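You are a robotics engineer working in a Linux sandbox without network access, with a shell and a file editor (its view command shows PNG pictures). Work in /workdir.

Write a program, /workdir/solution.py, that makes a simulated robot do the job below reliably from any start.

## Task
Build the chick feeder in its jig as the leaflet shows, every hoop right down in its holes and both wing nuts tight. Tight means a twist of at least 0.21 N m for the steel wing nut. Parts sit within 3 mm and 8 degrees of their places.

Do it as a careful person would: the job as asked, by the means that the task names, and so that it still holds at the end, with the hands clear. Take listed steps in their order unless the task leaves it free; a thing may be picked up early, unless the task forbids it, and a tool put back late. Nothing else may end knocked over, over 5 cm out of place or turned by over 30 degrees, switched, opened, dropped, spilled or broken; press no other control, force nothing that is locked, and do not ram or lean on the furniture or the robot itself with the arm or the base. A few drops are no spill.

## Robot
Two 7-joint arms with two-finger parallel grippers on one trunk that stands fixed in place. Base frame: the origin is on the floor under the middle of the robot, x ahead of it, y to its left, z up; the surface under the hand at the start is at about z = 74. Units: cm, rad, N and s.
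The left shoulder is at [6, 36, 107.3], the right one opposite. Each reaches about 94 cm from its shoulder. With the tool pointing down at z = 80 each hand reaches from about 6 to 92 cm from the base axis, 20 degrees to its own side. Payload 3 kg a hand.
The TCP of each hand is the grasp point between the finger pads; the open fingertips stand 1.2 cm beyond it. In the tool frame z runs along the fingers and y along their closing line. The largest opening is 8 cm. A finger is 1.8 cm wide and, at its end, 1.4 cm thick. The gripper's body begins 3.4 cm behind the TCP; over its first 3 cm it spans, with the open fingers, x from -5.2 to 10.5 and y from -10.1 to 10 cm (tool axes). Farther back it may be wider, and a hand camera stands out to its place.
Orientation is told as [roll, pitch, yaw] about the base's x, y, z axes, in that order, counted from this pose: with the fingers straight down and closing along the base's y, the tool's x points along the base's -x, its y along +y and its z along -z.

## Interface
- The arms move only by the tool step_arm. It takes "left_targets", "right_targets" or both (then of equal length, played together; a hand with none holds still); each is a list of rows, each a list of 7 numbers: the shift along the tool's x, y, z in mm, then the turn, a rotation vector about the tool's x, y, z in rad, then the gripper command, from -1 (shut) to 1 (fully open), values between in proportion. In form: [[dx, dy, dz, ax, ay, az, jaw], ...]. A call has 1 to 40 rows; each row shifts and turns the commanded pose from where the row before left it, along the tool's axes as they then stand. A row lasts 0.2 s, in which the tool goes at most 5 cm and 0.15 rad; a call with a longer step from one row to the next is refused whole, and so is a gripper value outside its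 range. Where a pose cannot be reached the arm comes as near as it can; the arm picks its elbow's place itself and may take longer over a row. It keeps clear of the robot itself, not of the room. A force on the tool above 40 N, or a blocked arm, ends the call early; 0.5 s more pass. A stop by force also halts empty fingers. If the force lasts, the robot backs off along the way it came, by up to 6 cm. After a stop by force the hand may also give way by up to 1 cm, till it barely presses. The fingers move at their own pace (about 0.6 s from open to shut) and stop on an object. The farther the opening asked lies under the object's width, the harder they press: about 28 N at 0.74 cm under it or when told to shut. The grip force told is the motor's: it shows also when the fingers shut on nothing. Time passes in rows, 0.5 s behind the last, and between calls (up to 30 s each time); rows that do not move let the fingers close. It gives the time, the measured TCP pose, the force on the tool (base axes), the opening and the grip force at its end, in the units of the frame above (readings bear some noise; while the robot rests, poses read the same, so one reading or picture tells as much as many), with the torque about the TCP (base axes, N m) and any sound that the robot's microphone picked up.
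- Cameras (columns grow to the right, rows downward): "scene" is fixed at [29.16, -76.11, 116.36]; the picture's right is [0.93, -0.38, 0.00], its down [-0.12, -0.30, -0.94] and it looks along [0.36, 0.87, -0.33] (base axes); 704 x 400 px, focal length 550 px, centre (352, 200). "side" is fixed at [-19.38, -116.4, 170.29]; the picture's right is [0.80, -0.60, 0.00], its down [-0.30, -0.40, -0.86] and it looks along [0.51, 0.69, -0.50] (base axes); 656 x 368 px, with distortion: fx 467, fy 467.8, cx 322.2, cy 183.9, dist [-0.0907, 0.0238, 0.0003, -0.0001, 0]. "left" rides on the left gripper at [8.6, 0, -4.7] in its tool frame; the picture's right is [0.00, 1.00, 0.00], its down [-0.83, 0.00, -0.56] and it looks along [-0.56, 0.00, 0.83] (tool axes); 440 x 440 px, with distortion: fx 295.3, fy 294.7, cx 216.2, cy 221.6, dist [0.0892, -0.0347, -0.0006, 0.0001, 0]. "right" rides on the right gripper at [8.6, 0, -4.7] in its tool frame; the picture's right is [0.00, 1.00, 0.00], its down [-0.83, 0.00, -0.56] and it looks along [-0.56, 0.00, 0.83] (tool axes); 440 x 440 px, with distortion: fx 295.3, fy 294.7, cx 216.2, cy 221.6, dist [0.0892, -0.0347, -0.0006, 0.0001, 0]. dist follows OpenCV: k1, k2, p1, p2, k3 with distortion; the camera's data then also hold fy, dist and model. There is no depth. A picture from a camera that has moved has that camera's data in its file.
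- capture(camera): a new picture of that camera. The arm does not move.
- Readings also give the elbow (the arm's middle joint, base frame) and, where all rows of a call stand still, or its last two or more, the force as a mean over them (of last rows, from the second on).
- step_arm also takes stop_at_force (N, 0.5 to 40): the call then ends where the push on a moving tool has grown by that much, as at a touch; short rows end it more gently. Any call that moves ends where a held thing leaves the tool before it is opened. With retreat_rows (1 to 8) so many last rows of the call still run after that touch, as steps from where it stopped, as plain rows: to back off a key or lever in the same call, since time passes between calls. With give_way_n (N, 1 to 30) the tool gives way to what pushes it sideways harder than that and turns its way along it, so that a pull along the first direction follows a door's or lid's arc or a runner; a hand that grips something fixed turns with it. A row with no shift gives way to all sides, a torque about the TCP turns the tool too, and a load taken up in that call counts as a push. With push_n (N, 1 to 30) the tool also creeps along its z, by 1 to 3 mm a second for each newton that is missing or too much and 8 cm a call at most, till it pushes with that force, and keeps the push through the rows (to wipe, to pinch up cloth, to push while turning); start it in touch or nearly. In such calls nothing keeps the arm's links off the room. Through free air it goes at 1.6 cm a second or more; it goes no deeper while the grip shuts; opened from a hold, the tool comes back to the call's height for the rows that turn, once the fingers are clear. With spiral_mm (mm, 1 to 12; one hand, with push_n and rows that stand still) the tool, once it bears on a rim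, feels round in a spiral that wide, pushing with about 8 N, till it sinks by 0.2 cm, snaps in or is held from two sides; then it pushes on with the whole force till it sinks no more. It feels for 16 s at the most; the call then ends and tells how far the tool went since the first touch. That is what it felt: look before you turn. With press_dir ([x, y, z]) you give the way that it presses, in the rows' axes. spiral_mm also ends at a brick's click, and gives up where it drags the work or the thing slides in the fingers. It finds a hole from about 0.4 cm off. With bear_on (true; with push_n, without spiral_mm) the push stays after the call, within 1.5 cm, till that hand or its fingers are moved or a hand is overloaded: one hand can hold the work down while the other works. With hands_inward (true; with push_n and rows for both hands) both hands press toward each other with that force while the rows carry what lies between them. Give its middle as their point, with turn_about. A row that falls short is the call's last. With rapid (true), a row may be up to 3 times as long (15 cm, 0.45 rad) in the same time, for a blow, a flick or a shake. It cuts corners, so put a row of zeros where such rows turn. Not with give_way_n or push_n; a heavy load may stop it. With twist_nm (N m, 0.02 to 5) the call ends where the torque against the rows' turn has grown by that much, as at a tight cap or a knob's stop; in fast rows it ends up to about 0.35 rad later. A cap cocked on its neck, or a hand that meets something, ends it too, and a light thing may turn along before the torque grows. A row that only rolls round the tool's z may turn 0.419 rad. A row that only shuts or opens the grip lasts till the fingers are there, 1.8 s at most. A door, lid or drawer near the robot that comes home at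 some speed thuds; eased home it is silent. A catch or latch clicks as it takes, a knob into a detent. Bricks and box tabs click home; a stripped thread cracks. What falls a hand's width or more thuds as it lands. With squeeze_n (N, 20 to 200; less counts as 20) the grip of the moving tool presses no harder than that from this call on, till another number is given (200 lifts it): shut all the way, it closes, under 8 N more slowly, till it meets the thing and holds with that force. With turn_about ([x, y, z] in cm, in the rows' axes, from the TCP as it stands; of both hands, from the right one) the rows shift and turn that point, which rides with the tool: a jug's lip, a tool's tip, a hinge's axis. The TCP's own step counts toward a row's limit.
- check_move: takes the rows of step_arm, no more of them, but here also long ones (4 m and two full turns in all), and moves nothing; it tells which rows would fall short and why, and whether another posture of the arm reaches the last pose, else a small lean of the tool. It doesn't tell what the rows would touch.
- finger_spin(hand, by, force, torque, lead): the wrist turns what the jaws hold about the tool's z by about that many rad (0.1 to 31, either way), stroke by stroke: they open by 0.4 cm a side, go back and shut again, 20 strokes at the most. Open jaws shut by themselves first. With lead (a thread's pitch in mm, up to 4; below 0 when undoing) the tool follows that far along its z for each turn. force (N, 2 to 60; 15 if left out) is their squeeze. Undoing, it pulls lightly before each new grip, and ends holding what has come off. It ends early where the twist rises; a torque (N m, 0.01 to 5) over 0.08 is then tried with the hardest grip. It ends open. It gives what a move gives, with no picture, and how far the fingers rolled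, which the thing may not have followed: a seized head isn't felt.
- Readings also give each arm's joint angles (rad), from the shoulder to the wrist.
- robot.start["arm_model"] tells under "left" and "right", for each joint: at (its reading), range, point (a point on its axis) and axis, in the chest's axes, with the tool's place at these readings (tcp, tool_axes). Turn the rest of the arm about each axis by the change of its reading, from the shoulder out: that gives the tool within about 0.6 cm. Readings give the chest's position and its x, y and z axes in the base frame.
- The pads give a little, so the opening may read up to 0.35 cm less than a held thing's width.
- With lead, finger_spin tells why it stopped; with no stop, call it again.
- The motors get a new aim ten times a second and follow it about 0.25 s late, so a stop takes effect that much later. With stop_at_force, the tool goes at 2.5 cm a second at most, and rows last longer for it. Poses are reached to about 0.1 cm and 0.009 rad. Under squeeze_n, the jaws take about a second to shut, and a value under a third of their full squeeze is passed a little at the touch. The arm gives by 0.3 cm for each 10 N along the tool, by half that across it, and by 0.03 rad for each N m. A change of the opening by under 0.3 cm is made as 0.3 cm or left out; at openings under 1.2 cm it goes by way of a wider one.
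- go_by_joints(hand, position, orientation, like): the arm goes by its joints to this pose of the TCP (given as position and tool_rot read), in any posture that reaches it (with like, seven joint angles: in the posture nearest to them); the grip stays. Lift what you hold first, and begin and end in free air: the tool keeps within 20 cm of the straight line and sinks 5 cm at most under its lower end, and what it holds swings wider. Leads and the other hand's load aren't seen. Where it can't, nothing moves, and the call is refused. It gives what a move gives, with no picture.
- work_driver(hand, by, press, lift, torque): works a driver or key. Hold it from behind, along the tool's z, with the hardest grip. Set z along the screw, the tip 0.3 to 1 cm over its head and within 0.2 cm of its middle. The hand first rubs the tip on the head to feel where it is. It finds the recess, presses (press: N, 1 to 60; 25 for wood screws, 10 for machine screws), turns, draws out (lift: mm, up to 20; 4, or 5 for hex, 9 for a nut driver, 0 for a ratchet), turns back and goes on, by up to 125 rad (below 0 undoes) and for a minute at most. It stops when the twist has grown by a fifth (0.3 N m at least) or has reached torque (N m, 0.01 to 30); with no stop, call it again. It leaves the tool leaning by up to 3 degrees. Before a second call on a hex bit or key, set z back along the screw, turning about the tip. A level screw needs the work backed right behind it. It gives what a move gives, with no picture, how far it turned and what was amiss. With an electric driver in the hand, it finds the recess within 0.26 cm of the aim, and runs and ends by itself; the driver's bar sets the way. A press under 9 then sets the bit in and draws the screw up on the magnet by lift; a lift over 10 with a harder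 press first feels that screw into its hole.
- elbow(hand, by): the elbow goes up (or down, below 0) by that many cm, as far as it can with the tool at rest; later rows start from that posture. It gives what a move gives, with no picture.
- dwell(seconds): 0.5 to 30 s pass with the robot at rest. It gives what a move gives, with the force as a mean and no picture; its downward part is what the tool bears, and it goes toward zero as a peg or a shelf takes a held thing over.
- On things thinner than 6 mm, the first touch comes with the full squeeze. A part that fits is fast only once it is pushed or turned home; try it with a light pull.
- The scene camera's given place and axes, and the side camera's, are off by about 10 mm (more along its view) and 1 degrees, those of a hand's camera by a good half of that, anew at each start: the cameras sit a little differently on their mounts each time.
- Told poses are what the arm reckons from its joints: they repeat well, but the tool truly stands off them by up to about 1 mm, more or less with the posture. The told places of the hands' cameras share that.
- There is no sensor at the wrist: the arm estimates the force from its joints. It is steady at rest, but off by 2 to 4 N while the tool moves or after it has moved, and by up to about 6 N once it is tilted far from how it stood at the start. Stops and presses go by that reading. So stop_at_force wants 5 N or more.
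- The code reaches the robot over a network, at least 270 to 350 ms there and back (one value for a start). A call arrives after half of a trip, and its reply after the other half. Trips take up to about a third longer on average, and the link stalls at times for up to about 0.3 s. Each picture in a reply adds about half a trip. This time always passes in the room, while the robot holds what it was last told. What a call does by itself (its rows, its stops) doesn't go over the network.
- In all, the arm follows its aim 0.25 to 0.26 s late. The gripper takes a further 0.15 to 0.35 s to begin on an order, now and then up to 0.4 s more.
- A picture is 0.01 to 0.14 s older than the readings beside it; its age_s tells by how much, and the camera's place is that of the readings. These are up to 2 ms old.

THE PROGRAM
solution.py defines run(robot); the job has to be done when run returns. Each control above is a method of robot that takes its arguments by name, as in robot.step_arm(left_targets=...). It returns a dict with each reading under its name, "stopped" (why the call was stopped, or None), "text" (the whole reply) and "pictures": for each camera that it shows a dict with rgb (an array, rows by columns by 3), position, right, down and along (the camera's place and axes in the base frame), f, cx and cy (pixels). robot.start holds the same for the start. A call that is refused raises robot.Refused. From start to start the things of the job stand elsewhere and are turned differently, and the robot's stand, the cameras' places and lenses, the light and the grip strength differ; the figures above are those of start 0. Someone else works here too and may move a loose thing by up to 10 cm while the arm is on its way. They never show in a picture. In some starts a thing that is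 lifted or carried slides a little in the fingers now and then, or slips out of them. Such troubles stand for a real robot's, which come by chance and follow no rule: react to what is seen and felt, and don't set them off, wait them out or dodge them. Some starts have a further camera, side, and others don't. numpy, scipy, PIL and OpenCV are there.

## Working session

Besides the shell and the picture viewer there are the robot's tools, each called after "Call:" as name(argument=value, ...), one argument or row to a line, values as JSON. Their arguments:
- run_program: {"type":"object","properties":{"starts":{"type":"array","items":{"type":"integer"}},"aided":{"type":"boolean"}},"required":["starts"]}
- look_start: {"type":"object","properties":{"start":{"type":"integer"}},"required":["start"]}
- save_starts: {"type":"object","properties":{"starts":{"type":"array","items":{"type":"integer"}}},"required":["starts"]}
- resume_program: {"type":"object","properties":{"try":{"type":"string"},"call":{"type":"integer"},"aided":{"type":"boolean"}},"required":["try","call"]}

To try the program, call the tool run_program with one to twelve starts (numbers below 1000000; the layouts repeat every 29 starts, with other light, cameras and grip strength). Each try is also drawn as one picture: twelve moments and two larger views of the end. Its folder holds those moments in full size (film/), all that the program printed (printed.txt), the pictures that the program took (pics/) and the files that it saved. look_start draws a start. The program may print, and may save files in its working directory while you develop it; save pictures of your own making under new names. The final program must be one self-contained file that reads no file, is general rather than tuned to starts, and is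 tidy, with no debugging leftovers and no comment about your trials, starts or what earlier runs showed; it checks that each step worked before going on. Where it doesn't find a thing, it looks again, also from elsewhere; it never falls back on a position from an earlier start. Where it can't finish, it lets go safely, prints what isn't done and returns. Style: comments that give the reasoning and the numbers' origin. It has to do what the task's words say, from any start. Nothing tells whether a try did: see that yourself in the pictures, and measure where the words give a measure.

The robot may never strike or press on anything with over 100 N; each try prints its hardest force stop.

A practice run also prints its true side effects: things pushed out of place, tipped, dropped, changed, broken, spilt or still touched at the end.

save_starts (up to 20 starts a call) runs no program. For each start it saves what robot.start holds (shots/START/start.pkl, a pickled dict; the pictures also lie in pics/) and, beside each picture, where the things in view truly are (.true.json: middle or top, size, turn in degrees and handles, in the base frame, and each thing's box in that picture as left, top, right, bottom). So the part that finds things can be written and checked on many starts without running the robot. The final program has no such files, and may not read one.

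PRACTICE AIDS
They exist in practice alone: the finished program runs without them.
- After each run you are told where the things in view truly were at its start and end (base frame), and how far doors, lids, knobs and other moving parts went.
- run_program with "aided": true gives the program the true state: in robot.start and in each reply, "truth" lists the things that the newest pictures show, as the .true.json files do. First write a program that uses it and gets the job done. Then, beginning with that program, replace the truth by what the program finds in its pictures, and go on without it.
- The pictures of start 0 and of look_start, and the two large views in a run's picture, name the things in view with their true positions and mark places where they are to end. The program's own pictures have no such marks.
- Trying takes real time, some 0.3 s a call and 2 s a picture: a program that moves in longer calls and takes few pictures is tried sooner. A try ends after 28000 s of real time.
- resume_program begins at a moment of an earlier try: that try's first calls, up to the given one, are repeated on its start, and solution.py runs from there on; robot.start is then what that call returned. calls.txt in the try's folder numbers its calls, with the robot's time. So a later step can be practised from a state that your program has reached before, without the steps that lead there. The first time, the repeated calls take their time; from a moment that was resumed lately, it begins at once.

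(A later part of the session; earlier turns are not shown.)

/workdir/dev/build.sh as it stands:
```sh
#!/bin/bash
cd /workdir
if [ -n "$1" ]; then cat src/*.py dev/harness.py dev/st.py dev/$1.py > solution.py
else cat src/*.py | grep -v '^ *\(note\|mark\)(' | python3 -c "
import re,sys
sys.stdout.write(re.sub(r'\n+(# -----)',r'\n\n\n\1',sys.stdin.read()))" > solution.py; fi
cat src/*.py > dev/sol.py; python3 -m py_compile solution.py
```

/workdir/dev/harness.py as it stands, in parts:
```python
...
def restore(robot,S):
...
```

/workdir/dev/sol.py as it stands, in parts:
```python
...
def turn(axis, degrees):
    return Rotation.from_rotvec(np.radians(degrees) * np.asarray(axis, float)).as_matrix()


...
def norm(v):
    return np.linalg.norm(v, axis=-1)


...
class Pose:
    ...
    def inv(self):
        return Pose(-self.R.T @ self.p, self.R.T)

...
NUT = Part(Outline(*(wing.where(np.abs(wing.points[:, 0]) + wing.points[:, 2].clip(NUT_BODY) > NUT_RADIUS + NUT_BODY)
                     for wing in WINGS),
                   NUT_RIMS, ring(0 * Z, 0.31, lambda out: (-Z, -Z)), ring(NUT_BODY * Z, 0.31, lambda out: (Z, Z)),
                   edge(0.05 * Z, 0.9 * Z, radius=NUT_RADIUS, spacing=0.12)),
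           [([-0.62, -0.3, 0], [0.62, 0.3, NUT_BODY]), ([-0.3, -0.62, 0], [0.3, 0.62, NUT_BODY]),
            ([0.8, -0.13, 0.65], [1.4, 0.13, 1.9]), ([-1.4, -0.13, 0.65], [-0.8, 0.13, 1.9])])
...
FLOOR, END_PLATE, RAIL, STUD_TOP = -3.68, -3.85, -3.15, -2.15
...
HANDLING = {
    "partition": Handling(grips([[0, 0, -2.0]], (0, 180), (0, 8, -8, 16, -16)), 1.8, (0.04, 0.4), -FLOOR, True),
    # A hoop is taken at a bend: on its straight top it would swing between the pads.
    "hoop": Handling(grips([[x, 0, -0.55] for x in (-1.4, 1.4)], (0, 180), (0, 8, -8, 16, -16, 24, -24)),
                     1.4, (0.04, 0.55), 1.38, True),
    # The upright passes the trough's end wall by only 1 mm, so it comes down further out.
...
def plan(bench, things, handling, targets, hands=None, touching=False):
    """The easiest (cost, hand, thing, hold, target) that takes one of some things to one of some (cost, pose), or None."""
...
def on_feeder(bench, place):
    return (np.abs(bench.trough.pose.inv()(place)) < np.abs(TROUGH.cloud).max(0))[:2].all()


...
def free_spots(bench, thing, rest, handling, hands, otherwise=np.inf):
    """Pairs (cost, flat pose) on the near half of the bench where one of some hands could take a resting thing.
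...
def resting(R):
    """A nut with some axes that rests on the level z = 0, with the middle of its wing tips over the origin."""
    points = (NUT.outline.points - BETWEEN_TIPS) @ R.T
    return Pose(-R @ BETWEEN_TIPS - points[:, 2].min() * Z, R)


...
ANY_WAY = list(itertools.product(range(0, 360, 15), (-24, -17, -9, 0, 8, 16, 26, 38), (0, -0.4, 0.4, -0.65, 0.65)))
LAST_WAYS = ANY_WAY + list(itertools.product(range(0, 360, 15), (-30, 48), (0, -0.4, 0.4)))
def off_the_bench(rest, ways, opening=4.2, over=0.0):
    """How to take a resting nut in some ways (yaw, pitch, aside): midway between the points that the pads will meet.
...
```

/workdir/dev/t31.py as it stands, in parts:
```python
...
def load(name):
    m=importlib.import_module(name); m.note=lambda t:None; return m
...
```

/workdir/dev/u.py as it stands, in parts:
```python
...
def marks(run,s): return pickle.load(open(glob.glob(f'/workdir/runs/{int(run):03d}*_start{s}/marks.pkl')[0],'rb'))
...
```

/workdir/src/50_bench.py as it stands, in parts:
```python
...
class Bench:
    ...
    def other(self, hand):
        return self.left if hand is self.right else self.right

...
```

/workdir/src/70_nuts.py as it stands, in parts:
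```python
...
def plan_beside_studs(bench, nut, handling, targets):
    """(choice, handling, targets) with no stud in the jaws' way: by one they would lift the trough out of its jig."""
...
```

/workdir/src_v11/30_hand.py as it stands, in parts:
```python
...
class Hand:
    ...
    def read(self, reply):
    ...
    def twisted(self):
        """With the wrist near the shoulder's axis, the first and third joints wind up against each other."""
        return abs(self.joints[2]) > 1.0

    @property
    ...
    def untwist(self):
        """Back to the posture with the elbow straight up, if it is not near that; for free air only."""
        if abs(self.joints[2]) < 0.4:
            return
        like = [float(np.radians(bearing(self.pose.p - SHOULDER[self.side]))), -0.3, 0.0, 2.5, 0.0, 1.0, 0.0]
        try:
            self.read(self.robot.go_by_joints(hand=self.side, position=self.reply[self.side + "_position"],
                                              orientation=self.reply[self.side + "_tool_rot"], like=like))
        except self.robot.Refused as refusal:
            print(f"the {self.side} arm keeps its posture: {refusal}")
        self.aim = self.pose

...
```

```bash
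cd /workdir && cat src/70_nuts.py
```

```text
# ------------------------------------------------------------- the wing nuts

BETWEEN_TIPS = WING_LEVEL * Z


def resting(R):
    """A nut with some axes that rests on the level z = 0, with the middle of its wing tips over the origin."""
    points = (NUT.outline.points - BETWEEN_TIPS) @ R.T
    return Pose(-R @ BETWEEN_TIPS - points[:, 2].min() * Z, R)


# It stands, lies with its wings level, lies rolled onto either wing, or lies on both wings with its base up.
STANDING, LYING, *ASKEW = [resting(turn(X, tilt) @ turn(Z, spin))
                           for tilt, spin in ((0, 0), (90, 0), (90, 19), (90, -19), (117, 0))]
# To stand it up, a hand takes it by its wing tips and pitches over by more than 55 degrees; from within
# 36 degrees of upright it falls onto its base.  Pairs of pitches for taking and for letting go:
# A rolled nut has one tip on the bench, which only the whole lower edge of a pad catches.
TURN_UP = {"level": [(-8, 56), (0, 60), (6, 64)], "rolled": [(0, 58), (0, 62)], "base up": [(-25, 60)]}
# A nut may lie so near the jig that the fingers only fit if they take it with part of their width.
ANY_WAY = list(itertools.product(range(0, 360, 15), (-24, -17, -9, 0, 8, 16, 26, 38), (0, -0.4, 0.4, -0.65, 0.65)))
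LAST_WAYS = ANY_WAY + list(itertools.product(range(0, 360, 15), (-30, 48), (0, -0.4, 0.4)))


def off_the_bench(rest, ways, opening=4.2, over=0.0):
    """How to take a resting nut in some ways (yaw, pitch, aside): midway between the points that the pads will meet.

    over: how much higher the fingertips stay.  Only their lowest corners then meet the nut, on top of its body.
    """
    points, upright, found = rest(NUT.outline.points), rest.R[2, 2] > 0.7, []
    points = points[points[:, 2] > 1.3 * over - 0.01]
    for yaw, pitch, aside in ways:
        along = points @ heading(yaw + 90)
        ends = [np.average(points, axis=0, weights=np.exp(k * along / 0.08)) for k in (-1, 1)]
        askew = abs((ends[1] - ends[0]) @ heading(yaw))
        middle = (ends[0] + ends[1]) / 2 + aside * heading(yaw)
        if over:
            middle -= down(yaw, pitch) @ [-0.9 * np.sign(pitch), 0, 0.9]
        height = pad_height(pitch) + max(0.3 * upright, over)
        if np.ptp(along) < opening - 0.6:
            found.append(grip_at(at_height(middle, height), yaw, pitch, 2 * askew + 10 * aside ** 2, rest))
    return Handling(found, opening, (0.7 if over else 1.0 if len(ways) > 1 else 2.5, 3.3), grounded=not upright and not over)


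def plan_beside_studs(bench, nut, handling, targets):
    """(choice, handling, targets) with no stud in the jaws' way: by one they would lift the trough out of its jig."""
    studs = nut.pose.inv()(bench.trough.pose([[x, 0, STUD_TOP - down_by] for x in (STUD, -STUD) for down_by in (0, 0.6, 1.2)]))
    low, high, _ = hand_boxes(handling.opening)
    swept = (high[:1] * [-1, -1, 0] + low[:1] * Z), high[:1]
    handling = replace(handling, grips=[grip for grip in handling.grips if box_gaps(grip[1](studs), *swept)[0] > 0.4])
    return plan(bench, [nut], handling, targets), handling, targets


def fit_nut(bench, nut, views, level):
    """The best (merit, pose) for a nut that stands or lies on a level, near where it is thought to be."""
    others, blockers, fits = bench.standing([nut]), bench.blockers([nut]), []
    # The sides of an upright nut mirror the wood; only what faces up looks like steel.
    tops = [piece[piece[:, 2] > low] for piece, low in zip(NUT_PIECES, (0.9, 1.6, 1.6))]
    for rest in [STANDING, LYING] + ASKEW:
        pieces, yaws = (tops, range(0, 180, 15)) if rest is STANDING else (NUT_PIECES, range(0, 360, 15))
        rests = [flat(level * Z, yaw) @ rest for yaw in yaws]
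        for share, guess in match_shape(views, pieces, "steel", rests, nut.middle, 3.0, others)[:2]:
            place = lambda v: sliding(guess)(v).nudged([0, 0, 0, 0, 0, np.radians(v[3])]).shifted(v[4] * Z)
            spin = 6 if abs(rest.R[2, 2]) < 0.1 else 0.01
            pose, edges = fit_outline(views, NUT.outline, place, np.array([0.1, 0.1, 6, spin, 0.05]), (5, 3, 2, 1.5),
                                      lambda pose: NUT.solids(pose) + blockers)
            fits.append((edges + 0.2 * share, pose))
    note(f"study {[round(float(f[0]), 2) for f in fits]}")
    return max(fits, key=lambda fit: fit[0])


def study_nut(bench, nut):
    """Finds out from close by where a nut is.  Returns how it rests, or None if it is not there."""
    hand, middle = nearest_hand(bench, nut.middle), nut.middle
    level, merit = hand.trough.p[2] - RIM, 0
    if not on_feeder(bench, middle):
        middle = at_height(middle, bench.height + 0.7)
        merit, pose = fit_nut(bench, nut, close_looks(bench, hand, nut, middle), level)
    if merit < 0.78:                     # nuts reach 0.9 and more, other things 0.7 at the most
        # It may have fallen onto the feeder, against something or onto its wing tips.
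        nut.part = NUT
        merit, pose = comb(bench, nut, close_looks(bench, hand, nut, middle, 3), middle, (2.5, 2.5, 0.8))
        if merit < (0.6 if on_feeder(bench, pose.p) else 0.7):   # on steel its edges are fainter
            return None
        level = max(level, pose(NUT.outline.points)[:, 2].min())
    note(f"  {hand.side} {np.round(pose(Z), 1)} {np.round(pose.R[2], 2)} level {level - bench.height:.2f} {[(t['centre'], t['tilt']) for t in truths(hand, 'nut') if norm(t['centre'] - pose.p) < 3]}")
    rest = resting(turn(Z, -pose.yaw) @ pose.R)
    nut.part, nut.pose = NUT, flat(at_height(pose(BETWEEN_TIPS), level), pose.yaw) @ rest
    return rest


def on_stud(bench, nut, hand):
    """Whether a nut that has slipped has dropped right onto the stud on a hand's side, over its bracket."""
    stud = bench.trough.pose(SEATS["nut"][hand is bench.right][0].p)
    return (norm(nut.pose.p - stud) < 0.5 and nut.pose.R[2, 2] > 0.9
            and any(t.name == "bracket" and norm(t.pose.p - stud) < 1.5 for t in bench.things))


def tip_off(bench, nut):
    """Takes off the bracket on whose foot a nut has fallen, and lets that slide onto the bench.  False if it cannot."""
    bracket = min((t for t in bench.things if t.name == "bracket"), key=lambda t: norm(t.pose.p - nut.middle))
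    fastened = any(t.name == "nut" and t.seat is not None and norm(t.pose.p - bracket.pose.p) < 2 for t in bench.things)
    along, across, _ = bracket.pose.inv()(nut.middle)
    if fastened or not UPRIGHT < along < FOOT_END or abs(across) > 2.3:
        return False
    # The foot's outer edge, 1 cm over the bench, is the hinge; the hand rolls by 46 degrees at the most.
    handling, level = HANDLING["bracket"], Pose([-FOOT_END, 0, 1])
    tipped = level.turned(Y, 45, 1 * Z)
    targets = [(cost, spot @ tipped) for cost, spot in free_spots(bench, bracket, tipped, handling, bench.hands)]
    choice = plan(bench, [bracket], handling, targets)
    if choice is None:
        return False
    _, hand, _, hold, target = choice
    spot = target @ tipped.inv()
    note(f"tip off {hand.side} {choice[0]:.1f} at {np.round(spot.p)} {spot.yaw:.0f}")
    pick(bench, hand, bracket, hold, handling)
    bracket.seat, nut.pose = None, spot.shifted(2 * spot.R[:, 0]) @ LYING
    hand.move(hand.aim.shifted(bracket.pose.R @ handling.lead), 0.6)
    bench.travel(hand, spot @ level.shifted(3 * Z) @ hand.hold.inv())
    hand.follow([spot @ level.turned(Y, angle, 1 * Z) @ hand.hold.inv() for angle in range(0, 46, 5)], stop_at_force=10)
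    hand.move(hand.aim.shifted(6 * Z), 0.6)
    set_down(bench, hand, hold, bracket_spots(bench, bracket, [hand], lambda pose: norm(pose.p - spot.p) > 12), handling.opening)
    return True


def stand_up(bench, nut, hand):
    """Moves and turns a nut until it stands upright where a hand can take it.  Returns False if it is hemmed in."""
    to_stud = STANDING, HANDLING["nut"], [hand]
    to_turn = LYING, off_the_bench(LYING, [(90, -25, 0)]), bench.hands
    for _ in range(8):
        rest, choices = study_nut(bench, nut), []
        if rest is None:
            raise Mishap(nut, "is not where it seemed to be")
        upright = rest.R[2, 2] > 0.7
        handy = upright and ease(bench, nut.pose, HANDLING["nut"], [hand], beside_feeder(bench, nut)) < 2.5
        if handy or on_stud(bench, nut, hand):
            return True
        if not upright:
            spots = free_spots(bench, nut, *to_stud, otherwise=6)
            for take, leave in TURN_UP["base up" if rest.R[2, 2] < -0.2 else "rolled" if abs(rest.R[2, 0]) > 0.12 else "level"]:
                handling = off_the_bench(rest, [(90, take, 0)])
                release = raised(resting(turn(X, take - leave) @ rest.R), handling.grips[0][1], handling.opening)
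                targets = [(cost + (leave - 56) / 3, spot @ release) for cost, spot in spots]
                choices.append(plan_beside_studs(bench, nut, handling, targets))
        choices = [choice for choice in choices if choice[0] and choice[0][0] < 15]
        if not choices:
            # It is only moved for now, to where there is room for the next step.
            targets = [(cost, spot @ rest) for cost, spot in free_spots(bench, nut, *(to_stud if upright else to_turn))]
            for way in ((ANY_WAY, 4.2), (LAST_WAYS, 3.7), (LAST_WAYS, 2.8), (LAST_WAYS, 3.0, RAIL - END_PLATE)):
                choices = [plan_beside_studs(bench, nut, off_the_bench(rest, *way), targets)]
                if choices[0][0]:
                    break
            else:
                if tip_off(bench, nut) or make_room(bench, nut):
                    continue
                return False
        best = min(choices, key=lambda choice: choice[0][0])
        note(f"plan nut move {best[0][1].side} {best[0][0]:.1f} {len(best[1].grips)} to {np.round(best[0][4].p)} {best[0][4].yaw:.0f}")
        relocate(bench, *best)
    return False


def stand_nuts_up(bench):
    """Done before all else, as the hoops would bar the way to a nut that lies beside the jig."""
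    done = []

    def stand_next_up(hand):
        nut = loose(bench, "nut", done)[0]
        stand_up(bench, nut, hand)
        done.append(nut)

    for hand in bench.hands:
        persist(bench, lambda: stand_next_up(hand))


class Spanner:
    """A hand at a stud.  It leans away from the bracket, which lets it swing 45 degrees to either side."""

    SWING, OPENING = 45, 3.9
    TIGHT = 0.21                         # N m, as asked
    TRAVEL, TURNS = 0.58, 6              # from the thread's start down to the bracket; M6 has a pitch of 1 mm

    def __init__(self, bench, hand, nut):
        self.bench, self.hand, self.nut = bench, hand, nut
        self.start = nut.seat.p          # where the nut met the thread
        self.swing, self.turned, self.sunk = 0.0, 0.0, 0.0

    @property
    def yaw(self):
        return self.hand.trough.yaw + (180 if self.start[0] > 0 else 0)

    def tool(self, swing, rise=0.0):
        # The pads span the wing tips and the top of the body; 2.5 mm inward, their lowest corner clears the jig.
        R = down(self.yaw + swing, NUT_PITCH)
        pad = self.hand.trough(self.start) + (1.5 - 0.75 * self.sunk + rise) * Z + 0.25 * heading(self.yaw + swing)
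        return Pose(pad - R @ PAD, R)

    def turn_to(self, swing, step=8.0, **options):
        swings = np.linspace(self.swing, swing, int(np.ceil(abs(swing - self.swing) / step)) + 1)[1:]
        stopped = self.hand.follow([self.tool(s) for s in swings], **options)
        self.swing = wrap(self.hand.split(self.hand.pose)[0] - self.yaw) if stopped else swing
        return stopped

    def look(self):
        """A picture from above the nut."""
        bench, hand, lifted = self.bench, self.hand, self.tool(self.swing, 2.5)
        hand.jaw = self.OPENING
        if norm(hand.aim.p - lifted.p) < 3:
            hand.follow(hand.line(lifted, 1.0) + hand.swing(self.tool(0, 5), lifted))
        else:
            bench.travel(hand, self.tool(0, 5))
        self.swing = 0.0
        return look_at_work(bench, hand, None)[0]

    def wings(self):
        """The swing at which the pads are parallel to the nut's wings."""
        bench, hand, nut, view = self.bench, self.hand, self.nut, self.look()
        blockers = bench.blockers([nut])
        boxes, fits = (lambda pose: NUT.solids(pose) + blockers), []
        guesses = [hand.trough @ flat(self.start - self.sunk * Z, yaw) for yaw in range(0, 180, 10)]
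        for guess in sorted(guesses, key=lambda pose: -support([view], NUT.outline.placed(pose), boxes(pose), 3)[0])[:4]:
            fits.append(fit_outline([view], NUT.outline, lambda v: sliding(guess)(v).shifted(v[3] * Z),
                                    np.array([0.08, 0.08, 5, 0.08]), (5, 3, 2, 1.5), boxes))
        pose, _ = max(fits, key=lambda fit: fit[1])
        note(f"wings {[round(f[1], 2) for f in fits]} {np.round(hand.trough.inv()(pose.p) - self.start, 2)} {pose.yaw:.0f} {[(t['centre'], t['yaw'], t['tilt']) for t in truths(hand, 'nut') if norm(t['centre'] - nut.pose.p) < 3]}")
        return wrap(pose.yaw - self.yaw - 40, 180) + 40

    def shut(self):
        """False if the jaws have missed the nut: its body is 1.4 cm across, the stud 0.6."""
        self.hand.grip(0)
        missed = self.hand.opening < 1.0
        if missed:
            note(f"missed {self.hand.opening}")
            self.hand.grip(self.OPENING)
        return not missed

    def come_down(self, swing):
        self.hand.follow(self.hand.swing(self.tool(swing, 2.5)))
        self.hand.settle(self.tool(swing))
        self.swing = swing

    def spin_down(self, turns):
        """Quarter turns, on the wing tips and on the body by turns, until the nut has made so many in all."""
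        misses = 0
        for _ in range(4 * self.TURNS):
            # The nut runs a degree or two ahead in each stroke, and 15 degrees off its tips slip from the pads:
            # so the hand looks at it again after each turn.  It was put on with its wings at 90 degrees.
            wings = self.wings()
            self.turned += wrap(90 - self.turned - wings, 180)
            self.come_down(min(wrap(wings - 5, 90) + 5, self.SWING))
            for stroke in range(4):
                if stroke:
                    self.turn_to(self.SWING - 1)
                start, left = self.swing, 360 * turns - self.turned
                misses = 0 if self.shut() else misses + 1
                if misses:
                    break
                self.sunk = self.TRAVEL * min((self.turned + 90) / (360 * self.TURNS), 1)
                stiff = left < 5 or self.turn_to(max(-self.SWING, start - left), twist_nm=0.45)
                note(f"stroke {self.turned:.0f} {start:.0f}->{self.swing:.0f} w {self.hand.opening} M {self.hand.moment[2]:.2f} F {self.hand.force}")
                self.hand.grip(self.OPENING)
                self.turned += start - self.swing
                if stiff or self.turned > 360 * turns - 5:
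                    return
            if misses == 3:
                self.look()
                self.nut.seat = None
                raise Mishap(self.nut, "is not on its stud")

    def tighten(self):
        """Short strokes, in which the pads' edges drive the wings, until the nut has more than once withstood the twist asked."""
        hand, excess = self.hand, 0.0
        for _ in range(50):
            # The edges meet the wings 33 degrees past parallel; 15 degrees on, a fast nut has pried the jaws open.
            self.come_down(float(np.clip(self.wings() - 20, 28 - self.SWING, self.SWING)))
            if not self.shut():
                continue
            note(f"tighten {self.swing:.0f} w {hand.opening}")
            self.turn_to(self.swing - 28, 3, twist_nm=0.9)
            loaded = hand.moment[2]
            note(f"    loaded {self.swing:.0f} w {hand.opening} F {hand.force}")
            hand.grip(self.OPENING)
            # The told moment is off by up to 0.2 N m after a move, but the same before and after letting go.
            # What noise is left, 0.1 N m, is outweighed by adding up how far the strokes went past the mark.
            excess += max(loaded - hand.moment[2] - self.TIGHT, 0)
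            note(f"    twist {loaded - hand.moment[2]:.2f}")
            if excess > 0.8:
                self.sunk = self.TRAVEL
                self.nut.seat = flat(self.start - self.TRAVEL * Z, self.wings() + self.yaw - hand.trough.yaw)
                return
        raise Trouble("the nut does not get tight")


def screw_on(bench, hand, seats):
    """Puts a nut on the stud on a hand's side and tightens it."""
    handling = HANDLING["nut"]
    # One that has fallen near this stud comes first, as it may lie in the way there.
    nut = min(loose(bench, "nut"), key=lambda nut: (norm(nut.pose.p - hand.trough(seats[0].p)) > 7, nut.pose.R[2, 2] < 0.7,
                                                    ease(bench, nut.pose, handling, [hand], bench.cloud())))
    upright = stand_up(bench, nut, hand)
    for empty in empty_seats(bench, "bracket"):   # it has had to come off for the nut's sake
        build_in(bench, "bracket", empty)
    if on_stud(bench, nut, hand):
        nut.seat = seats[0]
    else:
        choice = upright and plan_seating(bench, [nut], seats, [hand])
        if not choice:
            raise Mishap(nut, "is out of the hand's reach")
        pick(bench, hand, nut, choice[2], handling)
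        insert(bench, hand, choice[3], handling)
    mark(bench, "screw")
    spanner = Spanner(bench, hand, nut)
    spanner.spin_down(spanner.TURNS - 0.5)
    mark(bench, "tighten")
    # The strokes jog the trough, and the bracket creeps round its stud: it is set square while it still turns freely.
    bracket = min((t for t in bench.things if t.name == "bracket"), key=lambda t: norm(t.pose.p - nut.pose.p))
    make_sure(bench, hand, bracket, lambda: [spanner.look()])
    spanner.spin_down(spanner.TURNS)
    spanner.tighten()
    pose, _ = as_built(bench, hand, bracket, [spanner.look()])
    bracket.seat = flat(bracket.seat.p, pose.yaw - hand.trough.yaw)
```

```bash
cd /workdir && cat src/75_recover.py; sed -n 1,60p src/35_parts.py; sed -n 108,150p src/35_parts.py
```

```text
# ------------------------------------------------------------ after a mishap

def nut_places(bench, near):
    """Pairs (part, pose) for a lost nut, the likeliest first: on the bench near a place, on the feeder, anywhere."""
    def spots(views, area, count):
        return ((NUT_SPOT, pose) for pose in itertools.islice(iter(lambda: recognise(bench, views, "nut", area), None), count))

    yield from spots(*look_around(bench, near, 18), 2)
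    nut = Thing("nut", NUT, None)
    for place in sorted(bench.trough.pose([[x, 0, FLOOR + 0.7] for x in (-STUD, -8, 0, 8, STUD)]), key=lambda p: norm(p - near)):
        if norm((place - near)[:2]) < 30:
            views = close_looks(bench, nearest_hand(bench, place), nut, place, 3, 19)
            merit, pose = comb(bench, nut, views, place, (7, 4.5, 1.2))
            if merit > 0.6:
                yield NUT, pose
    for views in surveys(bench):
        yield from spots(views, WORK_AREA, 3)


def find_nut(bench, near):
    """Adds a lost nut to the bench again.  False if it is not to be found."""
    found, wrong = False, []
    for part, pose in nut_places(bench, near):
        nut = bench.add("nut", part, pose)
        found = study_nut(bench, nut) is not None
        if found:
            break
        wrong.append(nut)                # it stays for now, so that the search passes over it
    bench.things = [t for t in bench.things if t not in wrong]
    return found


def resting_on(part, R):
    """A part with some axes that rests on the level z = 0, with its middle over the origin."""
    return Pose(-R @ part.centre - ((part.cloud - part.centre) @ R[2]).min() * Z, R)


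def all_round(points, closing):
    """Grips on some points of a part, from all sides, with the jaws closing along one of its axes."""
    axes = Rotation.align_vectors([closing], [Y])[0].as_matrix()
    turns = [axes @ turn(Y, angle) @ turn(Z, flip) for angle in range(0, 360, 10) for flip in (0, 180)]
    return [(0, Pose(point - R @ PAD, R).inv()) for point in points for R in turns]


# How a fallen thing may be taken, and the ways in which it can rest, in the order of the regrips that they still need.
FALLEN = {
    "bracket": ([Handling(all_round([[UPRIGHT, y, z] for y in (-1.3, 1.3) for z in (3, 5.5, 8, 9.8)], X)
                          + all_round([[x, y, 0.1] for x in (-1.5, 0.9) for y in (-1.2, 1.2)], Z), 2.6, (0.04, 0.45)),
                 Handling(all_round([[UPRIGHT, 0, z] for z in (3, 5.5, 8, 9.8)]
                                    + [[x, 0, 0.1] for x in (-1.5, 0.9)], Y), 6.0, (3.6, 4.3))],
                [[np.eye(3)], [turn(X, 90), turn(X, -90)], [turn(Y, -90), turn(Y, 116)]]),
    "bar": ([Handling([grip for closing, up in ((Y, Z), (Z, Y))
                       for grip in all_round([x * X + k * 0.3 * up for x in (-6, -2, 2, 6) for k in (-1, 1)], closing)],
                      3.4, (1.3, 2.5))],
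            [[turn(X, roll) for roll in range(0, 360, 90)]])}


def regrips_needed(bench, thing):
    """Its rank among the ways to rest; one more than the last if it leans, or if a bar is not on the bench."""
    ranks = FALLEN[thing.name][1]
    raised = thing.name == "bar" and thing.middle[2] > bench.height + BAR_HALF + 0.4
    return next((rank for rank, rests in enumerate(ranks)
                 if not raised and any(R[2] @ thing.pose.R[2] > np.cos(np.radians(8)) for R in rests)), len(ranks))


def onward(handlings, rest, better):
    """A dozen of the grips with which a hand, by leaning over, can turn a thing from one rest into one of some better ones."""
    def suits(hold, pose, opening):
        tool = pose @ hold.inv()
        return tool.R[2, 2] < -0.48 and abs(tool.R[2, 1]) < 0.1 and raised(pose, hold, opening).p[2] < pose.p[2] + 0.15

    def suitable(handling):
        return [(cost, hold) for cost, hold in handling.grips
                if suits(hold, rest, handling.opening) and any(suits(hold, other, handling.opening) for other in better)]

    handling = max(handlings, key=lambda handling: len(suitable(handling)))
    found = suitable(handling)
    return Handling(found[::len(found) // 24 * 2 + 1], handling.opening, handling.width)


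def regrip(bench, thing, been):
    """Brings a fallen thing to a better rest, or else clear of the poses it has been in: to where the next step is easiest."""
    handlings, ranks = FALLEN[thing.name]
    targets, better = [], []
    for rank, axes in enumerate(ranks[:regrips_needed(bench, thing) + 1]):
        rests = [resting_on(thing.part, R) for R in axes]
        for rest in rests:
            next_step = onward(handlings, rest, better) if better else HANDLING[thing.name]
            spots = [(cost + 10 * rank, spot @ rest) for cost, spot in free_spots(bench, thing, rest, next_step, bench.hands, 7)]
            targets += [(cost, pose) for cost, pose in spots
                        if all(norm(pose.p - old.p) > 4 * len(been) or angle_between(pose.R, old.R) > 20 for old in been)][:80]
        better += rests
    targets.sort(key=lambda target: target[0])
    choices = [(plan(bench, [thing], handling, targets), handling) for handling in handlings]
    choice, handling = min(choices, key=lambda found: found[0][0] if found[0] else np.inf)
    if choice is None:
        raise Trouble(f"no hand can get at the fallen {thing.name}")
    note(f"regrip {choice[1].side} {choice[0]:.1f} rank {regrips_needed(bench, thing)} open {handling.opening} at {np.round(choice[3].inv()(PAD), 1)} z {np.round((thing.pose @ choice[3].inv()).R[:, 2], 2)} -> {np.round((choice[4] @ choice[3].inv()).R[:, 2], 2)} {np.round(choice[4].p)} {np.round(choice[4].R[2], 1)}")
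    relocate(bench, choice, handling, targets)


# A partition that lies flat is pinched by its side edges, with the pads' lowest corners 5 mm from its top.  From -25 to 65
# degrees the hand's pitch then brings it upright; 1.4 cm over its seat, well into the guides, the fingers just clear the rim.
BY_EDGES = Handling([grip_at(-0.5 * Z - down(90, 65) @ [0.9, 0, 0.9], 90, 65)], 6.6, (5.0, 5.6), -FLOOR - 1.4, True,
                    grounded=True, short=1.4)
FLAT = resting_on(PARTITION, turn(X, 90))
BY_ANY_EDGES = Handling([grip_at(aside * heading(yaw) + (pad_height(pitch) - 0.07) * Z, yaw, pitch, abs(aside), FLAT)
                         for yaw, pitch, aside in itertools.product(range(0, 360, 90), (0, 15, -15), (0, 1.3, -1.3))],
                        6.4, (4.4, 5.6), grounded=True)


def plan_pinch(bench, partition, seats):
    """As plan_seating(), for a partition that lies flat.  If need be, that is first moved to where there is room."""
    if partition.pose.R[2, 1] < 0:       # its two faces are alike, and so are its top and bottom
        partition.pose = partition.pose @ flat([0, 0, 0], 180)
    for again in (False, True):
        if again:
            targets = [(cost, spot @ FLAT) for cost, spot in free_spots(bench, partition, FLAT, BY_EDGES, bench.hands)
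                       if plan_seating(bench, [Thing("partition", PARTITION, spot @ FLAT)], seats, handling=BY_EDGES)]
            choice = plan(bench, [partition], BY_ANY_EDGES, targets)
            if choice:
                relocate(bench, choice, BY_ANY_EDGES, targets)
        for _ in range(2):
            partition.pose = partition.pose @ Pose([0, 0, -PARTITION_HEIGHT], turn(Y, 180))
            choice = plan_seating(bench, [partition], seats, handling=BY_EDGES)
            if choice:
                return choice
    return None


def sightings(bench, thing, last, likely):
    """Poses in which a fallen thing may show from afar: the best few near its last place, then clear ones farther off."""
    # A bracket may bounce some 30 cm.  Up to 14 cm off the pictures' middle its merit is over 0.65, a wrong one's under 0.6.
    grid = [np.array([x, y, 0]) for x in (40, 60, 78) for y in range(-44, 45, 22)] if thing.name == "bracket" else []
    farther = sorted((place for place in grid if 10 < norm((place - last)[:2]) < 45), key=lambda place: norm(place - last))
    for near in [last] + farther:
        views, area = look_around(bench, near, 25)
        fits = seek(bench, thing, views, near, 28, likely)
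        guesses = [pose for merit, pose in fits if near is last or merit > 0.6]
        if near is last and thing.name in LOOKS:
            guesses.insert(0, recognise(bench, views, thing.name, area))
        middles = []
        for guess in filter(None, guesses):
            if len(middles) < 4 and all(norm(guess(thing.part.centre) - other) > 4 for other in middles):
                middles.append(guess(thing.part.centre))
                yield guess


def find_fallen(bench, thing):
    """Finds a thing that may lie anyhow, and notes its pose.  False if it does not."""
    last, likely = thing.middle, [thing.pose] + [bench.trough.pose @ seats[0] for seats in empty_seats(bench, thing.name)]
    thing.pose, best = None, (0.48, None)
    for guess in sightings(bench, thing, last, likely):
        thing.pose = guess               # for now, so that the hand keeps clear of it
        middle, distance = thing.middle, 19 if thing.name in ("partition", "hoop") else 24
        close = close_looks(bench, nearest_hand(bench, middle), thing, middle, 3, distance)
        best = max([best] + seek(bench, thing, close, middle, 8, [guess] + likely)[:1], key=lambda fit: fit[0])
        thing.pose = None
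        if best[0] > 0.66:
            break
    # Of the poses that look the same, the one that is nearest to upright.
    same = {"partition": [Pose([0, 0, -PARTITION_HEIGHT], turn(X, 180))],
            "bar": [Pose([0, 0, 0], turn(X, roll)) for roll in (90, 180, 270)]}.get(thing.name, [])
    thing.pose = best[1] and max([best[1]] + [best[1] @ other for other in same], key=lambda pose: pose.R[2, 2])
    note(f"fallen {thing.name} {best[0]:.2f} {thing.pose and (np.round(thing.middle, 1), np.round(thing.pose.R[2], 2))} {[(t['centre'], t['yaw'], t['tilt']) for h in bench.hands for t in truths(h, thing.name) if thing.pose and norm(t['centre'] - thing.middle) < 4][:1]}")
    return thing.pose is not None


def find_again(bench, thing):
    """Forgets where a thing was and looks for it, near there and else everywhere; if it has fallen over, sets it up."""
    if thing.holder or thing.name in STOCK:
        holder, count = thing.holder or thing, sum(t.name == thing.name for t in bench.things)
        bench.things = [t for t in bench.things if holder not in (t, t.holder)]
        views, area = look_around(bench, holder.pose.p, 14)
        if not identify(bench, views, holder.name, area) and survey(bench, [holder.name]):
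            raise Trouble(f"the {holder.name} is not to be found")
        if sum(t.name == thing.name for t in bench.things) >= count:
            return
        thing = bench.add(thing.name, thing.part, thing.pose)
    if thing.name == "nut":
        bench.things.remove(thing)
        found = find_nut(bench, thing.middle)
    else:
        been = []
        for _ in range(7):
            found = find_fallen(bench, thing)
            if not found or thing.name not in FALLEN or not regrips_needed(bench, thing):
                break
            been.append(thing.pose)
            try:
                regrip(bench, thing, been)
            except Mishap as mishap:
                print(f"{mishap}: looking again")
        if not found:
            bench.things.remove(thing)
            found = thing.name in LOOKS and not survey(bench, [thing.name])
    if not found:
        raise Trouble(f"the {thing.name} is not to be found")


def loose(bench, kind, but=()):
    """The things of a kind that are not built in yet, from left to right.  If none is known, one is looked for."""
    for _ in range(2):
        things = [t for t in bench.things if t.name == kind and t.seat is None and t not in but]
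        if things:
            return sorted(things, key=lambda t: -t.pose.p[1])
        holders = [t for t in bench.things if t.name in STOCK and STOCK[t.name][0] == kind]
        if holders:
            find_again(bench, holders[0])
        else:
            survey(bench, [next((holder for holder in STOCK if STOCK[holder][0] == kind), kind)])
    raise Trouble(f"there is no {kind} left to be seen")


def persist(bench, step, tries=8):
    """Does a step; after a mishap it finds the thing anew and starts the step over."""
    for _ in range(tries):
        mark(bench, "step")
        try:
            return step()
        except Mishap as mishap:
            print(f"{mishap}: looking again")
            note(f"MISHAP {mishap}")
            find_again(bench, mishap.thing)
    raise Trouble(f"a step went wrong {tries} times")

# ----------------------------------------------------------------- the parts

def box_corners(low, high):
    pick = np.array(list(itertools.product((False, True), repeat=3)))
    return np.where(pick, high[:, None], low[:, None])


class Part:
    """A shape: its outline for the cameras, and boxes (low, high) and their surface points for planning."""

    def __init__(self, outline, boxes, opaque=True):
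        self.outline, self.opaque = outline, opaque
        self.boxes = np.array(boxes, float)
        clouds = []
        for low, high in self.boxes:
            axes = [np.linspace(a, b, int(np.ceil((b - a) / 0.7)) + 1) for a, b in zip(low, high)]
            grid = np.stack(np.meshgrid(*axes), -1).reshape(-1, 3)
            clouds.append(grid[((grid == low) | (grid == high)).any(1)])
        self.cloud = np.vstack(clouds)
        self.centre = self.cloud.mean(0)

    def solids(self, pose):
        return [(pose, low, high) for low, high in self.boxes] if self.opaque else []


def solid(*boxes):
    return Part(Outline(*(cuboid(low, high) for low, high in boxes)), boxes)


def ring(centre, radius, faces, pieces=12):
    corners = [centre + radius * heading(360 * i / pieces) for i in range(pieces + 1)]
    return Outline(*(edge(a, b, faces((a + b) / 2 - centre)) for a, b in zip(corners, corners[1:])))


# Partition: origin in the middle of its top edge, x along that edge.
PARTITION_HEIGHT = 4.8
PARTITION = solid(([-2.7, -0.08, -PARTITION_HEIGHT], [2.7, 0.08, 0]))
# Its block: origin on the bench, x across the two slots.
BLOCK = solid(([-4, -3.5, 0], [4, 3.5, 2]))
BLOCK_PLACES = [flat([x, 0, 5.6], 90) for x in (-2, 2)]

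# Hoop: origin on the wire's axis in the middle of its flat top, x toward a leg.
HOOP_LEG, HOOP_DROP = 3.45, 5.6
HOOP_BENDS = [[-HOOP_LEG, 0, -HOOP_DROP], [-HOOP_LEG, 0, -1.98], [-1.33, 0, 0],
              [1.33, 0, 0], [HOOP_LEG, 0, -1.98], [HOOP_LEG, 0, -HOOP_DROP]]
HOOP_WIRE = Outline(*(edge(a, b, radius=0.15) for a, b in zip(HOOP_BENDS, HOOP_BENDS[1:])))
HOOP_TIPS = Outline(*(edge([3.59 * k, -0.06, -HOOP_DROP], [3.59 * k, 0.06, -HOOP_DROP], (k * X, k * X), spacing=0.02)
                      for k in (-1, 1)))
HOOP = Part(Outline(HOOP_WIRE, HOOP_TIPS), [(p - 0.13, p + 0.13) for p in HOOP_WIRE.points[::3]], opaque=False)
# Their rack: origin on the bench, x along the row.
RACK = solid(([-13, -4.75, 0], [13, 4.75, 1.8]))
RACK_PLACES = [flat([(i - 3.5) * 3.2, 0, 6.2], 90) for i in range(8)]

# Bracket: origin under its hole, x away from the upright.
UPRIGHT, FOOT_END, SLOT_BOTTOM, BRACKET_HEIGHT = -4.17, 1.83, 10.9, 12.4
FORK = [[2, 0.2], [2, 11], [1.15, BRACKET_HEIGHT], [0.5, BRACKET_HEIGHT], [0.28, 11.9], [0.28, SLOT_BOTTOM]]
BRACKET = Part(Outline(prism([[UPRIGHT - 0.1, k * y, z] for k in (1, -1) for y, z in FORK[::k]], 0.2 * X, ribs=False),
                       cuboid([UPRIGHT - 0.1, -2, 0], [FOOT_END, 2, 0.2]), ring(0.2 * Z, 0.35, lambda out: (Z, Z))),
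               [([UPRIGHT - 0.1, -2, 0], [FOOT_END, 2, 0.2]), ([UPRIGHT - 0.1, -2, 0], [UPRIGHT + 0.1, 2, SLOT_BOTTOM]),
                ([0, -6.6, -RIM], [20.6, 6.6, -4.0])]
TROUGH = Part(Outline(TROUGH_HALF, TROUGH_HALF.placed(flat([0, 0, 0], 180))),
              TROUGH_BOXES + [([-x1, -y1, z0], [-x0, -y0, z1]) for (x0, y0, z0), (x1, y1, z1) in TROUGH_BOXES])
FEEDER = solid(([-12.6, -3.6, 0], [12.6, 3.6, 4.6]), ([-12.6, -2, 0], [12.6, 2, 8.6]))   # all that will stand on it

PARTS = {"partition": PARTITION, "block": BLOCK, "hoop": HOOP, "rack": RACK, "bracket": BRACKET,
         "nut": NUT_SPOT, "bar": BAR, "leaflet": LEAFLET}
STOCK = {"block": ("partition", BLOCK_PLACES), "rack": ("hoop", RACK_PLACES)}


def leaning(hoop, degrees):
    """A hoop's pose with the same tips, leaning by some angle."""
    return Pose(hoop(-HOOP_DROP * Z), turn(Z, hoop.yaw) @ turn(X, degrees)) @ Pose(HOOP_DROP * Z)


def hand_boxes(opening):
    """The hand in its tool frame: boxes, and the room that each should keep around it."""
    half = opening / 2
    boxes = [([-0.9, half, -0.6], [0.9, half + 1.4, FINGERTIP], 0.12),
             ([-1.1, half + 0.4, -1.3], [1.1, half + 1.85, -0.6], 0.15),
             ([-1.1, half + 0.6, -3.4], [1.1, half + 2.5, -1.3], 0.15)]
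    boxes += [([x0, -y1, z0], [x1, -y0, z1], room) for (x0, y0, z0), (x1, y1, z1), room in boxes]
    boxes += [([-2.2, -10.2, -6], [2.2, 10.2, -3.4], 0.5), ([-3.0, -10.2, -11], [3.0, 10.2, -6], 0.5),   # body
              ([-5.2, -2.2, -8.7], [-2.8, 2.2, -4.4], 0.4),                                              # box on its back
              ([8.2, -1.5, -7], [10.3, 1.5, -3.7], 0.4), ([2, -1.5, -10], [11.3, 1.5, -5.2], 0.4),       # camera, stalk
              ([-4.5, -8, -17], [8, 8, -11], 0.6), ([-8, -8, -28], [8, 8, -17], 1.0)]                    # wrist
    return [np.array(column, float) for column in zip(*boxes)]


HAND_CLOUD = solid(*zip(*hand_boxes(4.0)[:2])).cloud[::5]


def box_gaps(points, low, high):
    """For each box, its distance from the nearest of some points; negative if one is inside."""
    if not len(points):
        return np.full(len(low), np.inf)
    out = np.maximum(low[:, None] - points, points - high[:, None])
    return (norm(np.maximum(out, 0)) + np.minimum(out.max(2), 0)).min(1)
```

```bash
cd /workdir && cat dev/ed.py | head -30; python3 - <<'E'
import re
p='src/30_hand.py'; s=open(p).read()
s=s.replace('''        """With the wrist near the shoulder's axis, the first and third joints wind up against each other."""
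        return abs(self.joints[2]) > 1.0
''','''        """With the wrist near the shoulder's axis, the first and third joints wind up; or the wrist has flipped over."""
        return abs(self.joints[2]) > 1.0 or abs(self.joints[4]) > 2.0
''')
s=s.replace('''        if abs(self.joints[2]) < 0.4:
            return
''','''        if abs(self.joints[2]) < 0.4 and not self.twisted:
            return
''')
open(p,'w').write(s)
E
bash dev/build.sh e20 && cat dev/cover2.py && ls runs | tail -20 && grep -n "twisted" src/*.py
```

```text
def sub(p,a,b,n=1):
    p='/workdir/src/'+p.removesuffix('.py')+'.py'; s=open(p).read(); assert s.count(a)>=1,(p,a[:80]); open(p,'w').write(s.replace(a,b) if n==0 else s.replace(a,b,n))
def between(p,a,b,new):
    p='/workdir/src/'+p.removesuffix('.py')+'.py'; s=open(p).read(); i=s.index(a); j=s.index(b,i+1) if b else len(s); open(p,'w').write(s[:i]+new+s[j:])
import sys,pickle,time,numpy as np
exec(open('/workdir/dev/sol.py').read()+open('/workdir/dev/harness.py').read())
class R:
    start={s+k:v for s in('left','right') for k,v in (('_tool_rot',[0,0,0]),('_position',[50,0,100]),('_joint angles',[0]*7),('_ft_force',[0]*3),('_moment',[0]*3),('_opening',8))}
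    start['time_s']=0
print(down(0,-24)@[0.9,0,0.9],down(0,-24)@[-0.9,0,0.9])
for s in (0,3,4,6):
    M=pickle.load(open(f'/workdir/runs/064_start{s}/marks.pkl','rb')); seen=[]
    for S in M:
        if S['label']!='tip': continue
        B=restore(R,S); nut=[t for t in B.things if t.name=='nut' and t.seat is None and on_feeder(B,t.middle)][0]
        q=B.trough.pose.inv()@nut.pose; c=q(NUT.centre)
        if abs(c[1])<2.2 or any(norm(c-o)<1 for o in seen): continue
        seen.append(c); rest=resting(turn(Z,-nut.pose.yaw)@nut.pose.R); h=B.left if c[0]>0 else B.right
        H=off_the_bench(rest,LAST_WAYS,3.0,RAIL-END_PLATE); cloud=B.cloud(); t0=time.time(); res=[]
        for cost,hold in H.grips:
            tool=nut.pose@hold.inv(); e=effort(B,h,tool,H.opening,cloud)
            if e<np.inf: res.append((round(cost+e,1),round(cost,1),round(wrap(bearing(tool.R[:,1])-90-B.trough.pose.yaw)),round(np.degrees(np.arcsin(-tool.R[2,0]))),np.round(B.trough.pose.inv()(tool(PAD)),2).tolist()))
        print(s,np.round(c,2),'axis',np.round(q.R[:,2],2),'wings',np.round(q.R[:,0],2),len(H.grips),len(res),'%.0fs'%(time.time()-t0)); [print('    ',r) for r in sorted(res)[:3]]
061_start245
061_start246
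062_start240
063_start247
063_start248
063_start249
063_start250
063_start251
064_start0
064_start1
064_start2
064_start3
064_start4
064_start6
065_start0
065_start2
065_start3
065_start4
065_start6
065_start8
src/30_hand.py:129:    def twisted(self):
src/30_hand.py:140:        if abs(self.joints[2]) < 0.4 and not self.twisted:
src/50_bench.py:74:            if hand.twisted and not hand.held:
src/60_handle.py:521:        if hand.twisted:
```

```bash
cd /workdir; grep -n "Trouble\|finds no place" runs/065_start2/notes.txt | head; tail -30 runs/065_start2/notes.txt | cut -c1-220
```

```text
231:    raise Trouble(f"the {hand.side} hand finds no place for the {hand.held.name}")
232:<run_path>.Trouble: the right hand finds no place for the nut
1494 #180 grip 1.86
1496 #180 set down 0 of 40
1515 #182 study [0.54, 0.52, 0.93, 0.7, 0.99, 0.85, 0.62, 0.48, 0.63, 0.57]
1515 #182   right [ 40.3 -21.1  74.7] [0.31 0.95 0.  ] level 0.05 [([40.3, -21.1, 74.7], 90)]
1515 #182 plan nut move right 2.8 1 to [ 40. -20.  75.] 16
1525 #184 refit nut 0.87 120 moved [-0.06  0.07 -0.03] 2.1
1533 #185 refit nut 0.90 106 moved [ 0.03 -0.01 -0.04] 0.4
1537 #185 STOP stopped in row 11 (right hand): the force on the tool changed by as much as was asked; the commanded pose now  [ 39.88 -20.75  75.24] F[3.1 1.  0.3]
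1537 #185 ground -0.12 [3.1 1.  0.3]
1538 #185 grip 2.85
1540 #185 set down None of 40
1540 #185 Traceback (most recent call last):
  File "solution.py", line 2717, in main
    try: screw_on(B,h,seats); OUT.append('ok'); break
         ~~~~~~~~^^^^^^^^^^^
  File "solution.py", line 2255, in screw_on
    upright = stand_up(bench, nut, hand)
  File "solution.py", line 2114, in stand_up
    relocate(bench, *best)
    ~~~~~~~~^^^^^^^^^^^^^^
  File "solution.py", line 2684, in dev_relocate
    if t.name!='nut' or not on_feeder(B,t.middle): return _relocate(B,choice,handling,targets)
                                                          ~~~~~~~~~^^^^^^^^^^^^^^^^^^^^^^^^^^^
  File "solution.py", line 1668, in relocate
    set_down(bench, hand, hold, targets, handling.opening)
    ~~~~~~~~^^^^^^^^^^^^^^^^^^^^^^^^^^^^^^^^^^^^^^^^^^^^^^
  File "solution.py", line 1657, in set_down
    raise Trouble(f"the {hand.side} hand finds no place for the {hand.held.name}")
<run_path>.Trouble: the right hand finds no place for the nut
```

```bash
cd /workdir && cat > dev/cover3.py <<'E'
import sys,pickle,time,numpy as np
exec(open('/workdir/dev/sol.py').read()+open('/workdir/dev/harness.py').read())
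class R:
    start={s+k:v for s in('left','right') for k,v in (('_tool_rot',[0,0,0]),('_position',[50,0,100]),('_joint angles',[0]*7),('_ft_force',[0]*3),('_moment',[0]*3),('_opening',8))}
    start['time_s']=0
s=sys.argv[1]
M=pickle.load(open(f'/workdir/runs/065_start{s}/marks.pkl','rb')); seen=[]
for S in M:
    if S['label']!='grip': continue
    B=restore(R,S); nut=[t for t in B.things if t.name=='nut' and t.seat is None and on_feeder(B,t.middle)][0]
    q=B.trough.pose.inv()@nut.pose; c=q(NUT.centre)
    if any(norm(c-o)<.5 for o in seen): continue
    seen.append(c); rest=resting(turn(Z,-nut.pose.yaw)@nut.pose.R); upright=rest.R[2,2]>.7
    h=B.left if c[0]>0 else B.right
    to=(STANDING,HANDLING['nut'],[h]) if upright else (LYING,off_the_bench(LYING,[(90,-25,0)]),B.hands)
    targets=[(cost,spot@rest) for cost,spot in free_spots(B,nut,*to)]
    out=[]
    for way in ((ANY_WAY, 4.2), (LAST_WAYS, 3.7), (LAST_WAYS, 2.8), (LAST_WAYS, 3.0, RAIL - END_PLATE)):
        H=off_the_bench(rest,*way); a=plan(B,[nut],H,targets); b=plan_beside_studs(B,nut,H,targets)
        out.append('%s/%s(%d/%d)'%(a and round(a[0],1),b[0] and round(b[0][0],1),len(H.grips),len(b[1].grips)))
        if b[0]: break
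    print(s,'t%d'%S['t'],np.round(c,1),' '.join(out),flush=True)
E
for s in 0 2 3 4 6 8; do (OMP_NUM_THREADS=1 timeout 500 python3 dev/cover3.py $s > /tmp/c3_$s.txt 2>&1 &) ; done; sleep 100; cat /tmp/c3_*.txt; nproc
```

```text
8 t661 [-18.4  -3.5  -3.3] 12.0/12.0(960/908)
2
```

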